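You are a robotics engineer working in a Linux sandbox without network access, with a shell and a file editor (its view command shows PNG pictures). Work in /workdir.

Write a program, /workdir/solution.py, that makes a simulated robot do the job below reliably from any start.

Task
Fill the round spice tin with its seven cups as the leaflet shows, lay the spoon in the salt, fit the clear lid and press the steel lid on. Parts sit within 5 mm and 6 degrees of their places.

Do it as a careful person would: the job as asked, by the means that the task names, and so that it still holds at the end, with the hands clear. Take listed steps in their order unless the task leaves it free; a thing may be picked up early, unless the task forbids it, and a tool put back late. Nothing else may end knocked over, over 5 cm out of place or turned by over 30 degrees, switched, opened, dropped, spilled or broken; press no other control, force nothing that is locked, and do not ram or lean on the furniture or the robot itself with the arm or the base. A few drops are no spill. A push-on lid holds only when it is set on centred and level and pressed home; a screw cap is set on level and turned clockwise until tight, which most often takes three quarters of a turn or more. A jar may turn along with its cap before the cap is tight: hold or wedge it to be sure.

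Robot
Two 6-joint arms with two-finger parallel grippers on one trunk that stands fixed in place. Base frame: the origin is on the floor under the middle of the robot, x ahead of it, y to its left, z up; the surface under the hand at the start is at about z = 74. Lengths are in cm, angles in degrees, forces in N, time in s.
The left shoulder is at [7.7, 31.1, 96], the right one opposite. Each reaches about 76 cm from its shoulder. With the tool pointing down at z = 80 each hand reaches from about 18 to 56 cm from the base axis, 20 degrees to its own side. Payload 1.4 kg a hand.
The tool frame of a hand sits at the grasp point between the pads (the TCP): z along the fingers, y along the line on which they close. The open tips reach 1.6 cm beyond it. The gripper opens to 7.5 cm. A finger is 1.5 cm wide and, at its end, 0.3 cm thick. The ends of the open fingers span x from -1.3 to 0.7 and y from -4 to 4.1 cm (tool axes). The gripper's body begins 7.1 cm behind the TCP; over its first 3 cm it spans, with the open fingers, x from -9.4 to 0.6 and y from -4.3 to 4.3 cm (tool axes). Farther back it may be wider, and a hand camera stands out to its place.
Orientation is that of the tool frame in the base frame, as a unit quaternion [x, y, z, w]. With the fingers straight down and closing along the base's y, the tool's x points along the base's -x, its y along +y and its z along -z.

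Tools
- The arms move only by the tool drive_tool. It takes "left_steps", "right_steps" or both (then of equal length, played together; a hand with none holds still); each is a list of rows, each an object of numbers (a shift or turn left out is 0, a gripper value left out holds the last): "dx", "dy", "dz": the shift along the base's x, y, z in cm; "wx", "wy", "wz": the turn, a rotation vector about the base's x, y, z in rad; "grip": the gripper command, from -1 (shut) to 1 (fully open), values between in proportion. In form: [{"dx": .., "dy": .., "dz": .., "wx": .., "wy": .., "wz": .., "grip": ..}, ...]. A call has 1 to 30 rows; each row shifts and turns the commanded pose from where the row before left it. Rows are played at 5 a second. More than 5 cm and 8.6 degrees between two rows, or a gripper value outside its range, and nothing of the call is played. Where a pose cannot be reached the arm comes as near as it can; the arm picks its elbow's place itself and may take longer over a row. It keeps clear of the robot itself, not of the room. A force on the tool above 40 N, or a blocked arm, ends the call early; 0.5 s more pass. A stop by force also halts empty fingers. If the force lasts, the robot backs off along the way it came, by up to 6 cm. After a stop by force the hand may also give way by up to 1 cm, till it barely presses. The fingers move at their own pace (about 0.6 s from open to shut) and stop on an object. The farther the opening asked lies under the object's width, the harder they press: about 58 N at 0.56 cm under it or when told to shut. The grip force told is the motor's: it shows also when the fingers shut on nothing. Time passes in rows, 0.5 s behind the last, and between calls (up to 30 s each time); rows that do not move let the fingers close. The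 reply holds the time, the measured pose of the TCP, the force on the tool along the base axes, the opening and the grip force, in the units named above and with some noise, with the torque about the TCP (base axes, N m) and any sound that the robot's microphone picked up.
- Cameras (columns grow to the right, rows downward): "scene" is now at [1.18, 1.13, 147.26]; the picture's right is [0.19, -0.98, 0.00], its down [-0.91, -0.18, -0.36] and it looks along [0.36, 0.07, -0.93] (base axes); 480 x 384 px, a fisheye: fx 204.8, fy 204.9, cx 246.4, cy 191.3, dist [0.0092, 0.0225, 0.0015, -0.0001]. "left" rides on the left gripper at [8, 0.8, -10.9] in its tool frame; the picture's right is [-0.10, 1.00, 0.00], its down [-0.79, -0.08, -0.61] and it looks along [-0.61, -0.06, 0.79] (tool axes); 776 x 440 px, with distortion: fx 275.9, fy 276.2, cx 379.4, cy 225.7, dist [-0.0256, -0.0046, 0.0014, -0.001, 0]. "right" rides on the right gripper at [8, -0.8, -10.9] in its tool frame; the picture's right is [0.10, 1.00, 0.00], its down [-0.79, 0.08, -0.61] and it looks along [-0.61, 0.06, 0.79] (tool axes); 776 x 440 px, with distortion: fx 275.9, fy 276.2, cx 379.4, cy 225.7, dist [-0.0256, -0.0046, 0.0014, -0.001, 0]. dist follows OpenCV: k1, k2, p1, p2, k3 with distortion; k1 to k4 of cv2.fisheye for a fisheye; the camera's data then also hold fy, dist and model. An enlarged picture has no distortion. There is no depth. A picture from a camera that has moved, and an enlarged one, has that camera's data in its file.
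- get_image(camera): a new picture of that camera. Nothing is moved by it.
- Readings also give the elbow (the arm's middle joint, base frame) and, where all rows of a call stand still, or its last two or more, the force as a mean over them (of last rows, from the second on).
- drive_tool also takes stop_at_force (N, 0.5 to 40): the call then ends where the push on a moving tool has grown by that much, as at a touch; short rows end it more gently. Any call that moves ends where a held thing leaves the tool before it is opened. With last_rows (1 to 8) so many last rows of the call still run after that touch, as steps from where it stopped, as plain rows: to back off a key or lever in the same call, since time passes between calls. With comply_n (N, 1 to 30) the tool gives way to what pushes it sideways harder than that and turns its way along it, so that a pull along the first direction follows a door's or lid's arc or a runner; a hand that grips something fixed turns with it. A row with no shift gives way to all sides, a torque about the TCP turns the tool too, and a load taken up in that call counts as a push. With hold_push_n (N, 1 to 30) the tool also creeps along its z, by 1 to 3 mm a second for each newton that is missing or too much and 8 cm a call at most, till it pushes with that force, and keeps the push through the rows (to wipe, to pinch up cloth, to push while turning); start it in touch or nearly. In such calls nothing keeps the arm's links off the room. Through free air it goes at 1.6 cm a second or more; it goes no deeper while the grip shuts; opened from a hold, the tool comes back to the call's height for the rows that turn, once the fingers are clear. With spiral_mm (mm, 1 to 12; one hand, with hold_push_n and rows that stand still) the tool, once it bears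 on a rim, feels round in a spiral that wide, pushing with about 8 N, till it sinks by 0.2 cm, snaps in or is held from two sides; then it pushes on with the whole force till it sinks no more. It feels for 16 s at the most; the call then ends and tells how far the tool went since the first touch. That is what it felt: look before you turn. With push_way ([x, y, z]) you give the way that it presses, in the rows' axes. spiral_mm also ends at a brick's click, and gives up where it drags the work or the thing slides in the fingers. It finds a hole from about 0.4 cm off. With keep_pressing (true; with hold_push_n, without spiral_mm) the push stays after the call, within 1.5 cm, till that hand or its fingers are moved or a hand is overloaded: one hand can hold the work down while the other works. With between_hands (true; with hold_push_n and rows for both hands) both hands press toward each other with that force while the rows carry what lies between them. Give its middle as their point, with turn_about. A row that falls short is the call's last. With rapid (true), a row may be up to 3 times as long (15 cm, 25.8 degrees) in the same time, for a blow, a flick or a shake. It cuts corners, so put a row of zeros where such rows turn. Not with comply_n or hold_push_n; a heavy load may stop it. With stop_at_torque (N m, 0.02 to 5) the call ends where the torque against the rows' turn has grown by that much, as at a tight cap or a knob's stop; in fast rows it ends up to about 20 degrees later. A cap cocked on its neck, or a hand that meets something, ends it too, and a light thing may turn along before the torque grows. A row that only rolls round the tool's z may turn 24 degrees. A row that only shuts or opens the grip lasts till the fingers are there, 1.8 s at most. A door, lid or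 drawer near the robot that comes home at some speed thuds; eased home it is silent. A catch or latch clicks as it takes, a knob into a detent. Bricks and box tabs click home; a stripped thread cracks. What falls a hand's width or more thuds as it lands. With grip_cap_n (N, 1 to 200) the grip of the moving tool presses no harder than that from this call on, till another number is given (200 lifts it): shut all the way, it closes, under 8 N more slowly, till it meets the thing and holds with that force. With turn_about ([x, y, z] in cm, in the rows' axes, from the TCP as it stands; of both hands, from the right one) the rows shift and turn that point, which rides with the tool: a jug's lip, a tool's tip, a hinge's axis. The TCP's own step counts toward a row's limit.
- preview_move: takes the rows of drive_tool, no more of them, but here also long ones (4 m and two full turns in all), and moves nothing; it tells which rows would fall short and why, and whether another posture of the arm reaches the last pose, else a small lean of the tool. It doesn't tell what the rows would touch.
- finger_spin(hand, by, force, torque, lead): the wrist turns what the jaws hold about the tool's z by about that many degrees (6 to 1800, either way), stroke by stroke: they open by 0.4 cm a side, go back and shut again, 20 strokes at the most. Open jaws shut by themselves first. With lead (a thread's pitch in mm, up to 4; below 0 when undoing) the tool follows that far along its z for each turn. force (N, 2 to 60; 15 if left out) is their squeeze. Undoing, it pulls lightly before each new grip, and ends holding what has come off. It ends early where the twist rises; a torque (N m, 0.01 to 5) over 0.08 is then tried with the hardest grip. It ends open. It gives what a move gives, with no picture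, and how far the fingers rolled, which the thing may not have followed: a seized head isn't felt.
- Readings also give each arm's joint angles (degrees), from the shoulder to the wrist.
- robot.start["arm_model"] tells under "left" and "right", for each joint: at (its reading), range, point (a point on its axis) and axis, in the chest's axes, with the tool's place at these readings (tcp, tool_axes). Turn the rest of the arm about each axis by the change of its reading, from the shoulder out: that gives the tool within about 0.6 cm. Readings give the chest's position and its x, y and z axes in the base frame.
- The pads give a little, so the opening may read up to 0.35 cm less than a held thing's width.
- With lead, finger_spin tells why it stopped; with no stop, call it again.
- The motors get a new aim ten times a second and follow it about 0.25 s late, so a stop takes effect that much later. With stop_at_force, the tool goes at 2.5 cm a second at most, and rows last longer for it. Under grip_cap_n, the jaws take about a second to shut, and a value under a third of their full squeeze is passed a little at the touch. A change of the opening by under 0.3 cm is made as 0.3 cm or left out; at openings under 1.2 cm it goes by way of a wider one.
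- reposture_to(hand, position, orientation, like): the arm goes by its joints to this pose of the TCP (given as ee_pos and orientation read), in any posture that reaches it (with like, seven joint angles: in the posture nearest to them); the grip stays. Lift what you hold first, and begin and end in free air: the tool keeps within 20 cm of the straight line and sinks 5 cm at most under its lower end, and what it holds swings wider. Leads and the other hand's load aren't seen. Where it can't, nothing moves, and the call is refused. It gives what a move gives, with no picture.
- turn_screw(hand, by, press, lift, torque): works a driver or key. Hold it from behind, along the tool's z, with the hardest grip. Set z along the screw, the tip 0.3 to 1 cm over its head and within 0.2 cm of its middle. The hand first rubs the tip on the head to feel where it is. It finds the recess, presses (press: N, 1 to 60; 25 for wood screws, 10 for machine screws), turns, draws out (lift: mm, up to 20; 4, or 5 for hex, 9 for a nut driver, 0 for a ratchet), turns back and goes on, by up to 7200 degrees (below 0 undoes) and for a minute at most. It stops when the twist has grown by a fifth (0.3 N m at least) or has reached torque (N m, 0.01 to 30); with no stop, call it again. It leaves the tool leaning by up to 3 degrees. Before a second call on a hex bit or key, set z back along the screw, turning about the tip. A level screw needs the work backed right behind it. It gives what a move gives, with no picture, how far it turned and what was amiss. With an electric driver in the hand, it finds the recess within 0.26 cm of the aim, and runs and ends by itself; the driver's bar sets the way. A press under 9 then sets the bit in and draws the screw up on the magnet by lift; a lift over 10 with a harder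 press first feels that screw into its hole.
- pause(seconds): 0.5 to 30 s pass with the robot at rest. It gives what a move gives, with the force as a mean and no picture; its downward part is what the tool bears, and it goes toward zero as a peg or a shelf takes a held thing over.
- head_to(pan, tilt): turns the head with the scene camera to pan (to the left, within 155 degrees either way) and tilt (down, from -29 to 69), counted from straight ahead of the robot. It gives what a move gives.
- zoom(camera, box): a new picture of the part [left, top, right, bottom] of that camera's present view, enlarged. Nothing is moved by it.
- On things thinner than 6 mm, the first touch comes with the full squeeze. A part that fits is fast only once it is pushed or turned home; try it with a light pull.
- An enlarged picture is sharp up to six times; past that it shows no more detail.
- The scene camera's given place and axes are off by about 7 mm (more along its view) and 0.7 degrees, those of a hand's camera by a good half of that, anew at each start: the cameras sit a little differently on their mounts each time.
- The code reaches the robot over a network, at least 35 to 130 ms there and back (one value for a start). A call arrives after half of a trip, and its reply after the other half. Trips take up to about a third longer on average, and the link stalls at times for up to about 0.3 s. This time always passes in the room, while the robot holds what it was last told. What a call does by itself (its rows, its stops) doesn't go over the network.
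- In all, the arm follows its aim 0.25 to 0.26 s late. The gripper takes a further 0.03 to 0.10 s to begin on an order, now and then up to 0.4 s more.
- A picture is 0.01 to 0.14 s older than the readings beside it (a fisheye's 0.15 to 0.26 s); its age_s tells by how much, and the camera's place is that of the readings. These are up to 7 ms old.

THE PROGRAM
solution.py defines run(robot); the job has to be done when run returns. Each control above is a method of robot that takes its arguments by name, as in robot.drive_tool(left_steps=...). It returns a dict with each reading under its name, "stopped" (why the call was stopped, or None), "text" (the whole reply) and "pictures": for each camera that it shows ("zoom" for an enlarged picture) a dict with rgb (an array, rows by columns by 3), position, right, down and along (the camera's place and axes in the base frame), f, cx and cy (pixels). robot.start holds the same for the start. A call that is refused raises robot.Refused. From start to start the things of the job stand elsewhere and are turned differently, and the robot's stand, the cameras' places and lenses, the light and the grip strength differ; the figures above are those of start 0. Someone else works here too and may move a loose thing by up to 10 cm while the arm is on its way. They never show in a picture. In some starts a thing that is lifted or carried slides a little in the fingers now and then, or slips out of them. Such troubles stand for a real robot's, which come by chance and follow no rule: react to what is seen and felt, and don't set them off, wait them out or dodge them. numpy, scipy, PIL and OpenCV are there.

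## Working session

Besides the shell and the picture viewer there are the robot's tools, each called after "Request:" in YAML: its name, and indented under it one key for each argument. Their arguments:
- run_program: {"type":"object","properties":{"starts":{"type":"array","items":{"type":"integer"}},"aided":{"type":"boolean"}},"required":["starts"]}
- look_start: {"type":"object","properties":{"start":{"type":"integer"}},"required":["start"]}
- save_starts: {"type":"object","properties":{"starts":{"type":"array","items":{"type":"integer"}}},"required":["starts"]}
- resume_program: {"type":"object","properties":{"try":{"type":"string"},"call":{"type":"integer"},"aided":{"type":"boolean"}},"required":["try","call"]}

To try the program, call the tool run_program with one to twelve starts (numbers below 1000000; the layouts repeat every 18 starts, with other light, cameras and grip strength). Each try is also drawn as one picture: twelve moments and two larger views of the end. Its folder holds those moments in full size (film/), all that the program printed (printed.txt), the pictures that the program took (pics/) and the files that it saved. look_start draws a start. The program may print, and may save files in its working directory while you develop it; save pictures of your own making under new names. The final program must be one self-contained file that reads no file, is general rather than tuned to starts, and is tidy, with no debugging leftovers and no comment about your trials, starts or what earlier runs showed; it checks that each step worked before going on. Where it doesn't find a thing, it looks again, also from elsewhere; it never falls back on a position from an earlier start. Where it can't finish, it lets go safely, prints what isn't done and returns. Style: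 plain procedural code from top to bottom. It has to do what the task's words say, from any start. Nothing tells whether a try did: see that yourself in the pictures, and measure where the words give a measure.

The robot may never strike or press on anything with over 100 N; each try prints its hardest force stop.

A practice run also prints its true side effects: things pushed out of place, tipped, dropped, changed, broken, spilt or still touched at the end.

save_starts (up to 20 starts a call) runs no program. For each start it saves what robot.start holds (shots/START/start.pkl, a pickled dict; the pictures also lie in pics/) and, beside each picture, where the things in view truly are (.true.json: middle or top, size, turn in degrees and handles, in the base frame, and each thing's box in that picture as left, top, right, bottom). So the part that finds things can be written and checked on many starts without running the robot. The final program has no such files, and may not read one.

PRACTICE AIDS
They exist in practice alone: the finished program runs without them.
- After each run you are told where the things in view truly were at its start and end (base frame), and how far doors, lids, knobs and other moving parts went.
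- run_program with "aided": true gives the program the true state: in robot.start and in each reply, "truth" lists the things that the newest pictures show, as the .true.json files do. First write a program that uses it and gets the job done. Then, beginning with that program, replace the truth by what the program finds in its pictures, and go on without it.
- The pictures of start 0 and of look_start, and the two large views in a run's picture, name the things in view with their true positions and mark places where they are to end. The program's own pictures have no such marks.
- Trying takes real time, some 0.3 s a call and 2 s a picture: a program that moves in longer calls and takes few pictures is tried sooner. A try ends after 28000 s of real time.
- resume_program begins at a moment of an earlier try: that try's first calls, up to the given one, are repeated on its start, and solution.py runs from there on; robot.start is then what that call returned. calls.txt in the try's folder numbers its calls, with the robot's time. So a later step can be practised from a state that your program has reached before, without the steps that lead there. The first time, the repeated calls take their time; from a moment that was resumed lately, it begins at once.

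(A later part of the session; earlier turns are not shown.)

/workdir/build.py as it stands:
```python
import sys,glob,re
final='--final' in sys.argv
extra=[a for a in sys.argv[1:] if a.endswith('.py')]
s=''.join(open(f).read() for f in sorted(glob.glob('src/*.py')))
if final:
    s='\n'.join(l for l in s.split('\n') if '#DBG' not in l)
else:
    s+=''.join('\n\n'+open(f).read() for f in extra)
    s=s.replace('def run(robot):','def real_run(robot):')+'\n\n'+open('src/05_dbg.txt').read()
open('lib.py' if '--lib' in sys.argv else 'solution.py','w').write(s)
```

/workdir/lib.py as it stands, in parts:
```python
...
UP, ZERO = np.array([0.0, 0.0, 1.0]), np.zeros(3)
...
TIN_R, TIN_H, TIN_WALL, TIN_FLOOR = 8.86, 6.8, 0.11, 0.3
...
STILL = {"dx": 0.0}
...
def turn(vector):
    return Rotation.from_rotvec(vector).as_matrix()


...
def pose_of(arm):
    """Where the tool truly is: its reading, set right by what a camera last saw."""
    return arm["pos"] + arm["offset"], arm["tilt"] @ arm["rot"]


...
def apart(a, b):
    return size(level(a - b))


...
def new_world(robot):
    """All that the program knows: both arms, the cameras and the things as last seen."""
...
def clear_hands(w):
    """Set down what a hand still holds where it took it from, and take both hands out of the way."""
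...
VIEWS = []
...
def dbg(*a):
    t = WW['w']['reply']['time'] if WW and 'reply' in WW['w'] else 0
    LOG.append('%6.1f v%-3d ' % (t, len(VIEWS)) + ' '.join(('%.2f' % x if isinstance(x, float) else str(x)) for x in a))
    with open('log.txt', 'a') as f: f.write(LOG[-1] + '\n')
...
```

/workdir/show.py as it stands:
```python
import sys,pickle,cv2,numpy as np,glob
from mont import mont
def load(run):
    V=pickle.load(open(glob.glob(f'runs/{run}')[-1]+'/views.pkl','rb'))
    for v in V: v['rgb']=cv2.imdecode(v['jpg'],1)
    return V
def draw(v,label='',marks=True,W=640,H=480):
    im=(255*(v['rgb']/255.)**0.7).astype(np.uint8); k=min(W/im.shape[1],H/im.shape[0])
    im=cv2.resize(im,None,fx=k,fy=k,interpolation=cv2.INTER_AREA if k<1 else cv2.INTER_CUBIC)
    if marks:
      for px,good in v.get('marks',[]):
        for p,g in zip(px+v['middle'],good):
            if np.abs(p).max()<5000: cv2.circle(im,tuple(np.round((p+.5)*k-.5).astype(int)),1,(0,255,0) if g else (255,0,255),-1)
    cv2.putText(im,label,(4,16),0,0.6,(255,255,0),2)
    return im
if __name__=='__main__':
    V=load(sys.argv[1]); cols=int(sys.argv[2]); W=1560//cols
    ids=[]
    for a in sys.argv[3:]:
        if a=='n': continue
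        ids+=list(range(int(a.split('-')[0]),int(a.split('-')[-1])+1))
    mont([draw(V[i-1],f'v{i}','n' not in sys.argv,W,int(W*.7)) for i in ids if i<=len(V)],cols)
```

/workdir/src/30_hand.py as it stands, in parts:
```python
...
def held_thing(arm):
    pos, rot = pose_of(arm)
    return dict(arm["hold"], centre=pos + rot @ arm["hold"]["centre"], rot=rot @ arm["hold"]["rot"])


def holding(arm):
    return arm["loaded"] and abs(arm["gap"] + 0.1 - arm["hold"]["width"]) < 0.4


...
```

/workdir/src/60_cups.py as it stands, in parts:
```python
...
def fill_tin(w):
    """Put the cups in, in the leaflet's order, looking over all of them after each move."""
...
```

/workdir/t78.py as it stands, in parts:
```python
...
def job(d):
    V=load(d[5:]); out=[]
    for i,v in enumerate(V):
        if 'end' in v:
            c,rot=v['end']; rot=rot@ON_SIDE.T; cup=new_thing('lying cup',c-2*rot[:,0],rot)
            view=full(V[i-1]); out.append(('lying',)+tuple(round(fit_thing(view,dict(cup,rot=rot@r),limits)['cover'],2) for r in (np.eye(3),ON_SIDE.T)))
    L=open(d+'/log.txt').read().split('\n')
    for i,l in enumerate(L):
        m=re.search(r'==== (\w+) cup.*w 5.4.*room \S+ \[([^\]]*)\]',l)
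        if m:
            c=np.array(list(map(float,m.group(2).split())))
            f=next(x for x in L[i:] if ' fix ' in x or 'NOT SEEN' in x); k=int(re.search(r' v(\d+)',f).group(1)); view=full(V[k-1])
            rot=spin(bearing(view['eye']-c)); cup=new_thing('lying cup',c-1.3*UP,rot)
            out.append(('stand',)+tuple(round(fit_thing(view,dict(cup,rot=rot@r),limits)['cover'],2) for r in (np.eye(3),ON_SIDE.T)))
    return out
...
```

```bash
cd /workdir && cat src/20_vision.py src/24_motion.py
```

```text
# ---------------------------------------------------------------- pictures

def camera_axes(picture):
    return Rotation.from_matrix([picture[key] for key in ("right", "down", "along")]).as_matrix()


def tones(rgb):
    """Brightness and two colour differences, on a log scale so that the light matters little."""
    mix = np.float32([[0.33, -1, 0.6], [0.34, 0, -1.2], [0.33, 1, 0.6]])
    return cv2.GaussianBlur(np.log(rgb.astype(np.float32) + 14) @ mix, (0, 0), 0.7)


def new_view(picture, eye, axes):
    return {"rgb": picture["rgb"], "tones": tones(picture["rgb"]), "edges": None,
            "eye": eye, "axes": axes, "f": picture["f"], "middle": np.array([picture["cx"], picture["cy"]])}


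def project(view, points):
    p = (points - view["eye"]) @ view["axes"].T
    return view["middle"] + view["f"] * p[..., :2] / np.maximum(p[..., 2:], 1e-3)


def in_view(view, px, margin=0):
    return ((px >= margin) & (px <= np.array(view["rgb"].shape[1::-1]) - 1 - margin)).all(-1)


def sample(image, px):
    px = np.clip(px, -1e4, 1e4).astype(np.float32)
    return cv2.remap(image, px[..., 0], px[..., 1], cv2.INTER_LINEAR, borderMode=cv2.BORDER_REPLICATE)


def zoom_on(w, camera, eye, axes, points):
    """An enlarged picture that holds these points, for a camera at this pose."""
    lens = w["lens"][camera]
    p = (points - eye) @ axes.T
    off = np.maximum(np.linalg.norm(p[:, :2], axis=1), 1e-6)
    theta = np.arctan2(off, p[:, 2])
    spread = theta * (1 + 0.02 * theta ** 2) if camera == "scene" else np.tan(np.minimum(theta, 1.3))
    px = [lens["cx"], lens["cy"]] + lens["f"] * p[:, :2] * (spread / off)[:, None]
    whole = np.array(lens["rgb"].shape[1::-1], float)
    px = np.clip(px, 0, whole)
    half = np.clip((px.max(0) - px.min(0)) / 2, 24, whole / 2)
    half = np.clip(half, half.max() / 1.75, whole / 2)
    middle = np.clip((px.max(0) + px.min(0)) / 2, half, whole - half)
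    box = [int(v) for v in np.r_[np.ceil(middle - half), np.floor(middle + half)]]
    return listen(w, w["robot"].zoom(camera=camera, box=box))["pictures"]["zoom"]


def cropped(view, points):
    """The part of a view that holds these points."""
    px = np.clip(project(view, points), 0, view["rgb"].shape[1::-1])
    left, top = np.minimum(px.min(0), np.array(view["rgb"].shape[1::-1]) - 16).astype(int)
    right, bottom = np.maximum(px.max(0), [left + 16, top + 16]).astype(int)
    view.setdefault("marks", [])  #DBG
    part = dict(view, middle=view["middle"] - [left, top], edges=None)
    part.update({key: view[key][top:bottom, left:right] for key in ("rgb", "tones")})
    return part


def tone_at(view, points):
    return np.median(sample(view["tones"], project(view, points)[None])[0], 0)


def edge_maps(view):
    """At half size and for 8 directions across: how clearly a sharp edge passes each pixel."""
    if view["edges"] is None:
        sharp = view["tones"] - cv2.GaussianBlur(view["tones"], (0, 0), 2.5)
        gx, gy = cv2.Sobel(sharp, -1, 1, 0) / 4, cv2.Sobel(sharp, -1, 0, 1) / 4
        xx, xy, yy = (cv2.pyrDown((a * b) @ np.ones(3, np.float32)) for a, b in ((gx, gx), (gx, gy), (gy, gy)))
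        grain = 0.02 + 2 * cv2.blur(np.sqrt(np.maximum((xx + yy) / 2 - np.hypot((xx - yy) / 2, xy), 0)), (7, 7))
        edges, (v, u) = [], np.mgrid[-3:4, -3:4]
        for c, s, _ in heading(np.arange(8) * 22.5):
            stroke = np.exp(-(c * u + s * v) ** 2 - (c * v - s * u) ** 2 / 12)
            across = float(2 * (c * c - s * s)) * (xx - yy) + float(8 * c * s) * xy - xx - yy
            edges.append(np.sqrt(np.maximum(cv2.filter2D(across, -1, stroke / stroke.sum()), 0)))
        edges = np.array(edges)
        view["edges"] = np.float32(edges / (edges + grain))
    return view["edges"]


def way_of(across):
    return np.round(np.arctan2(across[:, 1], across[:, 0]) * 8 / np.pi).astype(int) % 8


def widened(maps, pixels):
    box = (int(pixels) | 1,) * 2
    return np.array([cv2.blur(cv2.dilate(m, np.ones(box, np.uint8)), box) for m in maps])


def edge_profiles(view, px, across, offsets):
    """How clearly an edge passes at these offsets from each point."""
    spots, along = px[:, None] + offsets[:, None] * across[:, None], across[:, None, ::-1] * [1, -1]
    tone = sum(sample(view["tones"], spots + k * along) for k in range(-3, 4, 2)) / 4
    step = np.roll(tone, -3, 1) - np.roll(tone, 3, 1)
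    step[:, :3] = step[:, -3:] = 0
    step = np.maximum(np.linalg.norm(step, axis=-1) - np.linalg.norm(np.median(step, 1, keepdims=True), axis=-1), 0)
    peak = cv2.dilate(step, np.ones((1, 11), np.uint8)) + 1e-6
    return (step / peak) ** 3 * peak ** 2 / (peak ** 2 + 0.05 ** 2) * in_view(view, spots, 3)


# ---------------------------------------------------------------- fitting outlines to pictures
# An outline is an array of points by 3 by 3: each point, the line's direction there, and half the
# width of the line, if it is a band with two edges such as the top of a thin wall.

def ring(centre, normal, radius, band=0.0, count=72):
    out = circle(np.zeros(3), normal, 1, count)
    return np.stack([centre + radius * out, np.cross(normal, out), band / 2 * out], 1)


def line(a, b, count):
    return np.array([[a + (b - a) * (k + 0.5) / count, unit(b - a), np.zeros(3)] for k in range(count)])


def moved(outline, rot, shift):
    result = outline @ rot.T
    result[:, 0] += shift
    return result


def edges_of(view, outline):
    """The outline's edges that are in view: (their points, offsets in pixels, directions across)."""
    outline = outline[in_view(view, project(view, outline[:, 0]), 4)]
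    points = outline[:, 0]
    px = project(view, points)
    across = unit(project(view, points + 0.01 * outline[:, 1]) - px)[:, ::-1] * [1, -1]
    half = np.abs(dot(project(view, points + outline[:, 2]) - px, across))
    band = outline[:, 2].any(1)
    half = (np.maximum(half, 1.1) * band)[:, None] * across
    return np.r_[points, points[band]], np.r_[half, -half[band]], np.r_[across, across[band]]


def fit_outline(view, outline, limits):
    """The turn and the shift that lay an outline on the picture's edges, and the share of it that the
    picture then bears out. limits: 3 in cm and 3 in degrees, along and about the outline's axes."""
    rng, limits = np.random.default_rng(0), np.r_[limits[:3], np.radians(limits[3:])] + 1e-6
    points, beside, across = edges_of(view, outline)
    if len(points) < 16:
        return np.eye(3), np.zeros(3), 0.0

    def pixels(x, points):
        x = x * limits
        return project(view, x[:, None, :3] + points @ turn(x[:, 3:]).transpose(0, 2, 1))

    def slopes(x):
        return dot(pixels(x + 1e-3 * np.eye(6), points) - pixels(x[None], points), across) / 1e-3

    def improve(x, score, spread, rounds):
        """Random steps, each of which moves the outline by about so many pixels."""
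        for _ in range(rounds):
            y = x[:, None] + rng.normal(size=(len(x), 32, 6)) / np.hypot(gains / spread, 4) @ modes
            y[:, 0] = x
            s = (score(y.reshape(-1, 6)).reshape(len(x), -1) - 0.01 * dot(y, y) - (np.abs(y) > 1.3).any(-1))
            x = y[np.arange(len(x)), s.argmax(1)]
        return x[np.argsort(-s.max(1))], s.max()

    def rough(x):
        px = np.clip((pixels(x, points[few]) + beside[few]) / 2 + 0.5, 0, np.array(maps.shape[:0:-1]) - 1).astype(int)
        return maps[way, px[..., 1], px[..., 0]].mean(1)

    _, gains, modes = np.linalg.svd(slopes(np.zeros(6)).T / np.sqrt(len(points)), full_matrices=False)
    few = np.unique(np.linspace(0, len(points) - 1, 91).astype(int))
    way, slack = way_of(across[few]), 2.0
    while np.prod(np.maximum(gains / slack, 1)) > 400:
        slack *= 1.6
    x, maps = rng.uniform(-1, 1, (6000, 6)), widened(edge_maps(view), slack)
    x[0] = 0
    x = x[np.argsort(0.01 * dot(x, x) - rough(x))[:64]]
    while slack > 1.9:
        maps = widened(edge_maps(view), slack)
        x = improve(x, rough, slack / 3, 3)[0][:max(len(x) * 2 // 3, 12)]
        slack /= 1.6

    def polish(x0, spreads):
        points, beside, across = edges
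        profiles = edge_profiles(view, pixels(x0[None], points)[0] + beside, across, np.arange(-40, 41) / 4)
        slope, x = slopes(x0), np.tile(x0, (6, 1))
        for spread in spreads:
            smooth = cv2.GaussianBlur(profiles, (21, 1), 0.5 + 2 * spread)
            x, best = improve(x, lambda y: smooth[np.arange(len(points)), np.clip(
                40.5 + 4 * (y - x0) @ slope, 0, 80).astype(int)].mean(1), spread, 3)
        return best, x[0], profiles[np.arange(len(points)), np.clip(40.5 + 4 * (x[0] - x0) @ slope, 0, 80).astype(int)]

    def renew(x):
        rot, shift = turn(x[3:] * limits[3:]), x[:3] * limits[:3]
        points, beside, across = edges_of(view, moved(outline, rot, shift))
        return (points - shift) @ rot, beside, across

    expected, edges = len(points), renew(x[0])
    points, beside, across = edges
    if len(points) < max(16, 0.6 * expected):
        return np.eye(3), np.zeros(3), 0.0
    x = max((polish(start, (1.5, 0.8, 0.4)) for start in x[:6]), key=lambda result: result[0])[1]
    _, x, clear = polish(x, (0.5, 0.25, 0.12, 0.06))
    view.setdefault("marks", []).append((pixels(x[None], points)[0] + beside - view["middle"], clear > 0.25))  #DBG
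    return turn(x[3:] * limits[3:]), x[:3] * limits[:3], float(np.minimum(2 * clear, 1).mean())


# ---------------------------------------------------------------- moving

def listen(w, reply):
    """Keep whether the steel lid was last heard to snap home or to pop off."""
    heard = reply.get("text", "").partition("heard:")[2]
    if "snap" in heard or "pop" in heard:
        w["snapped"] = heard.rfind("snap") > heard.rfind("pop")
    if heard: dbg("HEARD", heard[:60])  #DBG
    return reply


def note(w, reply):
    """Keep what a reply tells of both hands."""
    for hand in HANDS:
        w[hand].update(pos=np.array(reply[hand + "_ee_pos"]), gap=reply[hand + "_finger_gap"],
                       rot=Rotation.from_quat(reply[hand + "_orientation"]).as_matrix(),
                       push=reply[hand + "_ft_force"][2])
    w["reply"] = reply  #DBG
    return listen(w, reply)


def play_rows(w, arm, rows, **options):
    """Tells whether the rows ran through, stopped neither by force nor by the robot's own parts being in the way."""
    reply = note(w, w["robot"].drive_tool(**{arm["hand"] + "_steps": rows}, **options))
    stopped = reply["stopped"] or "would meet" in reply["text"] and "the arm would meet the robot itself"
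    if stopped:
        print("A move was cut short:", stopped)
        dbg("STOPPED", stopped, reply[arm["hand"] + "_ft_force"], arm["pos"], reply["text"].partition("out of reach")[2][:130])  #DBG
    return not stopped


def pose_of(arm):
    """Where the tool truly is: its reading, set right by what a camera last saw."""
    return arm["pos"] + arm["offset"], arm["tilt"] @ arm["rot"]


def as_read(arm, pos, rot):
    return pos - arm["offset"], arm["tilt"].T @ rot


def usual_offset(arm):
    return np.median(arm["offsets"], 0)


def forget_sightings(arm):
    """Go back to the usual error of the arm's readings, as before a move to another place."""
    arm.update(offset=usual_offset(arm), tilt=np.eye(3))


def move_between(pos, rot, next_pos, next_rot):
    return np.r_[next_pos - pos, turn_vector(next_rot @ rot.T)]


def rows_for(move, step):
    count = int(max(size(move[:3]) / step, size(move[3:]) / 0.12)) + 1
    return [dict(zip(("dx", "dy", "dz", "wx", "wy", "wz"), (move / count).tolist()))] * count


def drive(w, arm, path, step=2.5):
    """Lead the tool through poses as they would be read. Each joint is sent on by the slack that
    it must take up first. Tells whether the tool got through."""
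    rows, pos, rot = [], arm["pos"], arm["rot"]
    joints, slack = inverse(arm, pos, rot)[0], arm["slack"]
    for next_pos, next_rot in path:
        last, joints = joints, inverse(arm, next_pos, next_rot)[0]
        slack = np.clip(slack + 4 * (joints - last), -SLACK, SLACK)
        plain, sent = forward(arm, joints), forward(arm, joints + slack - arm["slack"])
        next_pos, next_rot = next_pos + sent[0] - plain[0], sent[1] @ plain[1].T @ next_rot
        move = move_between(pos, rot, next_pos, next_rot)
        rows += rows_for(move, step)
        pos, rot, arm["sent"] = next_pos, next_rot, arm["sent"] + move
    rows.append(STILL)
    done = all(play_rows(w, arm, rows[i:i + 30]) for i in range(0, len(rows), 30))
    arm["slack"] = np.clip(slack + joints - inverse(arm, arm["pos"], arm["rot"])[0], -SLACK, SLACK)
    arm["parked"] = False
    return done


def slacken(w, arm, before):
    """Take back what the arm was sent since an earlier state and hasn't followed, lest it spring on once free."""
    followed = move_between(before["pos"], before["rot"], arm["pos"], arm["rot"])
    dbg("SLACKEN", followed + before["sent"] - arm["sent"], "followed", followed)  #DBG
    play_rows(w, arm, rows_for(followed + before["sent"] - arm["sent"], 1.0) + [STILL])
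    dbg("   moved", move_between(before["pos"], before["rot"], arm["pos"], arm["rot"]) - followed)  #DBG
    arm["slack"] = before["slack"]


def off_by(arm, pos, rot):
    """How far the tool is from a pose; height counts for less, and a degree for 0.08 cm."""
    now_pos, now_rot = pose_of(arm)
    return max(size((pos - now_pos) * [1, 1, 0.4]), 0.08 * np.degrees(size(turn_vector(rot @ now_rot.T))))


def go(w, arm, pos, rot, within):
    """Go to a pose in free air, and make up for what the soft joints leave short."""
    for _ in range(5):
        if off_by(arm, pos, rot) < within:
            break
        if not drive(w, arm, [as_read(arm, pos, rot)]):
            return False
    dbg("go", _, pos - pose_of(arm)[0], "%.2f" % off_by(arm, pos, rot))  #DBG
    return True


def creep(w, arm, pos, rot, step=0.7):
    """Go straight to a pose in short steps, each set right by the readings. Ends where it is held up."""
    start = pose_of(arm)[0]
    count, way, short = int(size(pos - start) / step) + 1, unit(pos - start), 0.0
    for k in range(1, count + 1):
        aim, was_short = start + (pos - start) * k / count, short
        if not drive(w, arm, [as_read(arm, aim, rot)], step=1.0):
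            return False
        short = (aim - pose_of(arm)[0]) @ way
        dbg("  creep", aim - pose_of(arm)[0], np.array(w["reply"][arm["hand"] + "_ft_force"]))  #DBG
        lagging = was_short > 0.2 and short > max(0.45, was_short + 0.5 * size(pos - start) / count)
        if way[2] < 0 and (lagging or arm["push"] > 9):
            dbg("HELD UP", size(pos - pose_of(arm)[0]))  #DBG
            return False
    return True


def rise(w, arm, by, step=0.7):
    pos, rot = pose_of(arm)
    return creep(w, arm, pos + by * UP, rot, step)


def push_down(w, arm, force, rows, way=-UP):
    """Let the tool sink till it pushes with this force."""
    return play_rows(w, arm, [STILL] * rows, hold_push_n=force, push_way=way.tolist())


def within_reach(arm, pos, rot):
    """The pose, drawn toward the shoulder as far as the arm needs to reach it with ease.
    Where that would take it close to the trunk, it is pitched ahead instead."""
    out, steps = unit(level(pos - arm["shoulder"])), np.arange(0, 12, 0.25)[:, None]
    drawn = np.minimum(steps, max(pos[0] - TRUNK_X - 6, 0) / max(out[0], 0.1))
    places, rots = pos - drawn * out, turn(0.05 * (steps - drawn) * np.cross(out, UP)) @ rot
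    first = np.argmax(inverse(arm, places, rots)[1] > 4)
    return places[first], rots[first]


def yaw_of(rot):
    return bearing(rot[:, 1]) - 90


def clear_height(w, arm, pos, rot):
    """How high the tool must be to pass over the cups, the trunk and the tin, even if that has been moved.
    A load is carried no higher, so that it falls less far if it slips."""
    if not arm["loaded"]:
        return HIGH
    points = np.r_[outline_of(arm["hold"])[:, 0] @ rot.T - CUP_H * UP, BODY_POINTS @ rot.T]
    from_tin = np.linalg.norm(level(pos + points - w["tin"]["centre"]), axis=1)
    tops = np.interp(from_tin, (TIN_R + 10, TIN_R + 14), (TIN_H, BOARD_H + CUP_H))
    tops[pos[0] + points[:, 0] < TRUNK_X + 2] = TRUNK_H
    return TABLE_Z + 2.2 + (tops - points[:, 2]).max() - arm["offset"][2]


def travel(w, arm, pos, rot):
    """Rise clear of everything, swing round the shoulder and come down to a pose."""
    pos, rot = as_read(arm, pos, rot)
    ends, leans = [], []
    for p, r in ((arm["pos"], arm["rot"]), (pos, rot)):
        out = level(p - arm["shoulder"])
        ends.append([bearing(out), size(out), max(p[2], clear_height(w, arm, p, r)), wrap(yaw_of(r) - bearing(out))])
        leans.append(spin(-yaw_of(r)) @ r)
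    first, change, lean = np.array(ends[0]), np.diff(ends, axis=0)[0], turn_vector(leans[1] @ leans[0].T)
    count = int(max(abs(change[0]) / 3, abs(change[1]) / 2.3, abs(change[0] + change[3]) / 6.5, size(lean) / 0.1)) + 1
    path = []
    for part in np.linspace(0, 1, count + 1):
        way, out, z, yaw = first + part * change
        p, r = level(arm["shoulder"]) + out * heading(way), spin(way + yaw) @ turn(part * lean) @ leans[0]
        path.append(within_reach(arm, p + max(z, clear_height(w, arm, p, r)) * UP, r))
    return drive(w, arm, path + [within_reach(arm, pos, rot)], step=3.0)


def set_gap(w, arm, gap, force=20):
    play_rows(w, arm, [{"grip": float(np.clip(2 * gap / OPEN - 1, -1, 1))}] + [STILL] * 4, grip_cap_n=force)
    dbg("gap", gap, arm["gap"], w["reply"][arm["hand"] + "_gripper_force"], w["reply"][arm["hand"] + "_ft_force"])  #DBG


def park(w, arm):
    """Take an empty hand out of the head camera's view. Where it is held up, it first goes up and off the trunk."""
    side = np.sign(arm["shoulder"][1])
    for _ in range(3):
        if arm["parked"] or arm["loaded"]:
            break
        forget_sightings(arm)
        if travel(w, arm, np.array([14, 52 * side, 97]), tool_turn(70 * side, 0)):
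            set_gap(w, arm, OPEN)
            arm["parked"] = True
        else:
            drive(w, arm, [(arm["pos"] + [2, 0, 3], swing(arm["rot"][:, 2], -UP) @ arm["rot"])])
```

```bash
cd /workdir && ls runs | awk -F_ '{print $1}' | sort | uniq -c | tail -32 | tr '\n' ' '; echo; grep -h "cut short" runs/0[5-8]*/printed.txt | sort | uniq -c | sort -rn | head; for d in runs/0[5-8]*_start9*; do t=$(grep -h "Not done" $d/printed.txt); [ -n "$t" ] && echo $d $t | cut -c1-110; done
```

```text
      2 052       1 053       1 054       1 055       1 056      12 057       1 058       1 059      12 060       6 061       1 062       1 063       1 064      12 065       1 066       1 067      12 068       1 069      12 070       1 071       1 072      12 073      12 074       1 075       1 076       1 077       4 078       6 079       1 080       1 081       1 082      12 083 
     10 A move was cut short: the arm would meet the robot itself
      8 A move was cut short: stopped in row 3 (left hand): the held thing left the tool; the commanded pose is now the measured one
      7 A move was cut short: stopped in row 3 (right hand): the held thing left the tool; the commanded pose is now the measured one
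      5 A move was cut short: stopped in row 5 (right hand): the held thing left the tool; the commanded pose is now the measured one
      4 A move was cut short: stopped in row 2 (right hand): the held thing left the tool; the commanded pose is now the measured one
      3 A move was cut short: stopped in row 2 (left hand): the held thing left the tool; the commanded pose is now the measured one
      2 A move was cut short: stopped in row 5 (left hand): the held thing left the tool; the commanded pose is now the measured one
      1 A move was cut short: stopped in row 8 (right hand): the held thing left the tool; the commanded pose is now the measured one
      1 A move was cut short: stopped in row 8 (left hand): the held thing left the tool; the commanded pose is now the measured one
      1 A move was cut short: stopped in row 7 (left hand): the held thing left the tool; the commanded pose is now the measured one
runs/051_start90042 Not done: the spoon in the salt, the clear lid fitted, the steel lid pressed on
runs/051_start90052 Not done: the cups in the tin, the spoon in the salt, the clear lid fitted, the steel lid 
runs/057_start90061 Not done: the clear lid fitted, the steel lid pressed on
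runs/060_start90069 Not done: the cups in the tin, the spoon in the salt, the clear lid fitted, the steel lid 
runs/061_start90084 Not done: the spoon in the salt, the clear lid fitted, the steel lid pressed on
runs/065_start90090 Not done: the cups in the tin, the spoon in the salt, the clear lid fitted, the steel lid 
runs/074_start90141 Not done: the cups in the tin, the spoon in the salt, the clear lid fitted, the steel lid 
runs/083_start90147 Not done: the cups in the tin, the spoon in the salt, the clear lid fitted, the steel lid grep: runs/069_start90100/printed.txt: No such file or directory
```

```bash
cd /workdir && for f in runs/0[5-8]*_start9*/log.txt; do awk -v f=$f '/^====/{n=$2" "$3; s=$0} /^SURVEY/{t=$2" "$3} /STOPPED/ && /(left the|slip|lost|leav)/{print f, n, "tin", t, $0}' $f; done | sed 's/runs\///; s/\/log.txt//' | cut -c1-200 | awk '{ $0=$0; print }' | head -120
```

```text
060_start90069  tin   366.3 v57  STOPPED stopped in row 4 (left hand): the held thing left the tool; the commanded pose is now the measured one [-7.8, 0.3, -2.8]
060_start90069  tin   819.7 v123 STOPPED stopped in row 5 (left hand): the held thing left the tool; the commanded pose is now the measured one [-8.0, -0.2, -0.8]
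060_start90071  tin   475.8 v85  STOPPED stopped in row 3 (left hand): the held thing left the tool; the commanded pose is now the measured one [2.5, -0.6, -1.3]
060_start90075  tin   400.8 v74  STOPPED stopped in row 3 (left hand): the held thing left the tool; the commanded pose is now the measured one [-7.1, 1.0, 1.0]
060_start90076  tin   585.2 v97  STOPPED stopped in row 1 (left hand): the held thing left the tool; the commanded pose is now the measured one [2.3, -4.5, -1.2]
060_start90076  tin   940.3 v155 STOPPED stopped in row 14 (right hand): the held thing left the tool; the commanded pose is now the measured one [-0.9, -1.0, -0.8]
060_start90079  tin   720.9 v110 STOPPED stopped in row 2 (right hand): the held thing left the tool; the commanded pose is now the measured one [2.5, 0.6, -0.6]
061_start90052  tin   949.1 v169 STOPPED stopped in row 10 (right hand): the held thing left the tool; the commanded pose is now the measured one [-0.4, -0.1, 0.8]
061_start90052  tin   989.0 v175 STOPPED stopped in row 2 (right hand): the held thing left the tool; the commanded pose is now the measured one [-0.6, 0.9, 0.6]
061_start90085  tin   154.9 v20  STOPPED stopped in row 2 (left hand): the held thing left the tool; the commanded pose is now the measured one [-10.2, 2.2, 0.0]
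061_start90085  tin   363.0 v50  STOPPED stopped in row 3 (left hand): the held thing left the tool; the commanded pose is now the measured one [2.7, -0.4, -0.7]
065_start90089  tin   765.4 v121 STOPPED stopped in row 3 (left hand): the held thing left the tool; the commanded pose is now the measured one [2.8, 0.4, -0.4] [39.04 28.17 84.96] 
065_start90090  tin   451.6 v79  STOPPED stopped in row 5 (right hand): the held thing left the tool; the commanded pose is now the measured one [-0.1, -0.1, -1.9] [38.76 10.96 87.29] 
065_start90092  tin  1048.9 v175 STOPPED stopped in row 3 (right hand): the held thing left the tool; the commanded pose is now the measured one [0.1, 0.1, 0.5] [ 54.5  -25.03  82.12] 
065_start90094  tin    70.2 v8   STOPPED stopped in row 2 (right hand): the held thing left the tool; the commanded pose is now the measured one [0.0, 1.2, 1.3] [25.37 22.64 81.57] 
068_start90099  tin   607.4 v100 STOPPED stopped in row 4 (right hand): the held thing left the tool; the commanded pose is now the measured one [-1.2, -0.3, -1.5] [33.92 -9.12 87.63] 
068_start90099  tin   799.8 v127 STOPPED stopped in row 3 (right hand): the held thing left the tool; the commanded pose is now the measured one [-3.5, -2.3, 0.8] [31.35 -9.83 81.03] 
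068_start90099  tin  1064.3 v159 STOPPED stopped in row 3 (right hand): the held thing left the tool; the commanded pose is now the measured one [0.4, -0.9, -0.8] [31.47 -5.74 81.51] 
068_start90101  tin   324.7 v51  STOPPED stopped in row 3 (left hand): the held thing left the tool; the commanded pose is now the measured one [-4.6, -0.4, 1.1] [60.03 25.39 81.84] 
068_start90107  tin   613.5 v97  STOPPED stopped in row 6 (left hand): the held thing left the tool; the commanded pose is now the measured one [-1.5, 1.0, -0.1] [45.07  3.74 88.07] 
070_start90110  tin   988.2 v157 STOPPED stopped in row 5 (right hand): the held thing left the tool; the commanded pose is now the measured one [0.4, -0.6, -0.8] [ 40.83 -47.74  87.55] 
070_start90114  tin  1139.1 v169 STOPPED stopped in row 6 (right hand): the held thing left the tool; the commanded pose is now the measured one [2.3, -0.2, 0.7] [ 52.55 -63.76  88.02] 
070_start90117  tin   622.6 v94  STOPPED stopped in row 5 (right hand): the held thing left the tool; the commanded pose is now the measured one [0.6, -1.2, 1.7] [35.1  -9.09 87.72] 
083_start90147  tin   249.9 v49  STOPPED stopped in row 8 (left hand): the held thing left the tool; the commanded pose is now the measured one [7.4, -2.5, -0.2] [56.59 19.75 86.69] 
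083_start90148  tin   600.2 v103 STOPPED stopped in row 21 (left hand): the held thing left the tool; the commanded pose is now the measured one [0.4, -2.1, 0.3] [27.04 -9.29 80.29] 
083_start90150  tin   783.1 v124 STOPPED stopped in row 23 (left hand): the held thing left the tool; the commanded pose is now the measured one [-6.0, 9.2, 0.8] [ 36.28 -23.02  80.33] 
083_start90150  tin  1080.5 v153 STOPPED stopped in row 2 (right hand): the held thing left the tool; the commanded pose is now the measured one [-0.2, -0.3, -0.5] [ 33.75 -23.55  77.  ] 
083_start90150  tin  1243.3 v175 STOPPED stopped in row 5 (right hand): the held thing left the tool; the commanded pose is now the measured one [0.8, -0.1, -0.4] [ 51.3  -66.13  87.84] 
083_start90152  tin   142.4 v21  STOPPED stopped in row 3 (left hand): the held thing left the tool; the commanded pose is now the measured one [-8.2, 2.6, -1.5] [49.3  12.95 82.88] 
083_start90154  tin   723.2 v131 STOPPED stopped in row 7 (left hand): the held thing left the tool; the commanded pose is now the measured one [0.9, 0.4, 0.0] [33.08 21.63 85.92] 
083_start90155  tin    60.2 v5   STOPPED stopped in row 2 (left hand): the held thing left the tool; the commanded pose is now the measured one [-3.1, 0.6, 0.1] [45.3  13.54 81.04] 
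```

```bash
cd /workdir && cat src/05_dbg.txt | head -40; cat t71.py | head -30; cat > x17.py <<'EOF'
real_play_rows, real_survey = play_rows, survey
H = {"drops": 0, "fresh": False}


def play_rows(w, arm, rows, **options):
    rng = H["rng"]
    if arm["loaded"] and holding(arm) and len(rows) > 5 and not options and arm["hold"]["least_held"] == 0.7 and H["drops"] < H["max"]:
        pos, rot = pose_of(arm); over = []
        for k, r in enumerate(rows[:-1]):
            pos = pos + [r.get(a, 0) for a in ("dx", "dy", "dz")]; rot = turn([r.get(a, 0) for a in ("wx", "wy", "wz")]) @ rot
            c = pos + rot @ arm["hold"]["centre"]
            on_cup = any(apart(c, cup["centre"]) < 4.5 for cup in w["cups"].values())
            if on_cup or apart(c, w["tin"]["centre"]) < TIN_R + 1.5:
                over += [k] * (4 if on_cup else 1)
        if over and rng.random() < 0.6:
            k = int(rng.choice(over)) + 1
            rows = [dict(r) for r in rows[:k + 2]]
            rows[min(k, len(rows) - 1)]["grip"] = 0.9
            H["drops"] += 1; H["fresh"] = True
            real_play_rows(w, arm, rows + [STILL] * (2 if len(rows) < 28 else 0))
            dbg("DROPPED", w.get("now"), held_thing(arm)["centre"])
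            return False
    return real_play_rows(w, arm, rows, **options)


def survey(w, find=None, *what):
    n = len(VIEWS)
    ok = real_survey(w, find, *what)
    T = {t["name"]: t for t in w["robot"].get_image(camera="scene").get("truth", [])}
    for v in VIEWS[n:]:
        v["T"], v["fresh"], v["now"] = T, H["fresh"], w.get("now")
    tin = np.array(T["round spice tin"]["centre"]) if "round spice tin" in T else ZERO
    for name, t in T.items():
        if name.endswith(" cup") and (t["tilt"] > 3 or t["centre"][2] > 77 or H["fresh"] and name == w.get("now")):
            dbg("TRUE", "fresh" * H["fresh"], name, t["centre"], "tilt", t["tilt"], "from tin %.1f" % apart(np.array(t["centre"]), tin), ok)
    H["fresh"] = False
    return ok


def run(robot):
    w = new_world(robot)
    H["rng"], H["max"] = np.random.default_rng(int(abs(w["left"]["pos"][1]) * 100)), 8
    print(fill_tin(w), H["drops"])
    clear_hands(w)
EOF
python3 build.py x17.py && python3 -c "import solution"
```

```text
import pickle, time, traceback
np.set_printoptions(precision=2, suppress=True, linewidth=220)
VIEWS = []
LOG = []
WW = {}
def keep(view):
    view["marks"] = []
    d = {k: x for k, x in view.items() if k not in ('tones', 'rgb', 'edges')}
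    d['jpg'] = cv2.imencode('.jpg', view['rgb'], [cv2.IMWRITE_JPEG_QUALITY, 93, cv2.IMWRITE_JPEG_SAMPLING_FACTOR, cv2.IMWRITE_JPEG_SAMPLING_FACTOR_444])[1]
    VIEWS.append(d)
def dbg(*a):
    t = WW['w']['reply']['time'] if WW and 'reply' in WW['w'] else 0
    LOG.append('%6.1f v%-3d ' % (t, len(VIEWS)) + ' '.join(('%.2f' % x if isinstance(x, float) else str(x)) for x in a))
    with open('log.txt', 'a') as f: f.write(LOG[-1] + '\n')
def dump():
    pickle.dump(VIEWS, open('views.pkl', 'wb'))
MODEL = {'left': {'at': [-33.03, 5.07, 0.0, 101.58, 72.81, 90.42, -33.05], 'range': [[-148.0, 173.0], [-88.0, 118.0], [0.0, 0.0], [2.0, 175.0], [-88.0, 88.0], [2.0, 178.0], [-118.0, 118.0]], 'point': [[6.0, 30.0, -4.09], [7.68, 31.09, 0.0], [7.68, 31.09, 0.0], [9.63, 32.36, 26.3], [30.75, 46.09, 25.02], [34.12, 48.28, 17.66], [30.83, 46.17, 14.09]], 'axis': [[0.0, 0.0, -1.0], [-0.545, 0.8384, 0.0], [0.0, 0.0, 0.0], [-0.545, 0.8384, 0.0], [-0.545, 0.8384, 0.0], [0.8384, 0.545, 0.0094], [-0.0039, -0.0112, 0.9999]], 'slides': [False, False, False, False, False, False, False], 'tcp': [26.48, 46.32, 0.98], 'tool_axes': [[-1.0, 0.0003, -0.0039], [0.0003, 0.9999, 0.0112], [0.0039, 0.0112, -0.9999]]}, 'right': {'at': [31.77, 17.0, 0.0, 87.02, 75.86, 89.55, 31.88], 'range': [[-148.0, 173.0], [-88.0, 118.0], [0.0, 0.0], [2.0, 175.0], [-88.0, 88.0], [2.0, 178.0], [-118.0, 118.0]], 'point': [[6.0, -30.0, -4.09], [7.7, -28.94, 0.0], [7.7, -28.94, 0.0], [14.26, -24.88, 25.25], [35.71, -11.6, 25.13], [39.08, -9.52, 17.74], [35.71, -11.57, 14.2]], 'axis': [[0.0, 0.0, 1.0], [-0.5265, 0.8502, 0.0], [0.0, 0.0, 0.0], [-0.5265, 0.8502, 0.0], [-0.5265, 0.8502, 0.0], [-0.8502, -0.5265, -0.002], [-0.0025, 0.0078, -1.0]], 'slides': [False, False, False, False, False, False, False], 'tcp': [31.28, -11.46, 1.11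], 'tool_axes': [[-1.0, 0.0019, 0.0025], [0.002, 1.0, 0.0078], [-0.0025, 0.0078, -1.0]]}}
class Patched:
    def __init__(self, robot):
        self.r = robot
        pics = {}
        for c in ("scene", "left", "right"):
            reply = robot.get_image(camera=c); pics[c] = reply["pictures"][c]
        self.start = dict(robot.start, **robot.pause(seconds=0.5))
        self.start.update(arm_model=MODEL, pictures=pics)
    def __getattr__(self, k): return getattr(self.r, k)
def run(robot):
    try:
        if "arm_model" not in robot.start or len(robot.start.get("pictures", {})) < 3: robot = Patched(robot)
        real_run(robot)
    except BaseException:
        dbg(traceback.format_exc()); print(traceback.format_exc()[-900:])
    import resource
    dbg('END', 'mem', resource.getrusage(resource.RUSAGE_SELF).ru_maxrss // 1024, 'cpu', time.process_time())
    dump()
import glob,sys
from show import *
import lib
from lib import *
def full(v):
    rgb=v['rgb']; return dict(v,tones=tones(rgb),edges=None,marks=[])
if __name__=='__main__':
  for d in sorted(sum([glob.glob(f'runs/{r}_start*') for r in sys.argv[1:]],[])):
    V=load(d[5:]); name=None
    for v in V:
        if 'lying' in v: name=v['lying'][2]
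        if 'end' in v:
            view=full(v); end=new_thing('cup',*v['end'])
            f=fit_thing(view,end,(0.4,0.4,0.4,5,5,0))
            px=project(view,np.concatenate([circle(f['centre'],f['rot'][:,2],r,40) for r in (0.5,1,1.5,2,2.3)]))
            print(d[9:],name,'%.0f'%v['open'],'%.2f'%f['cover'],(f['centre']-end['centre'])@end['rot'],'%.1f'%angle(f['rot'][:,2],end['rot'][:,2]))
```

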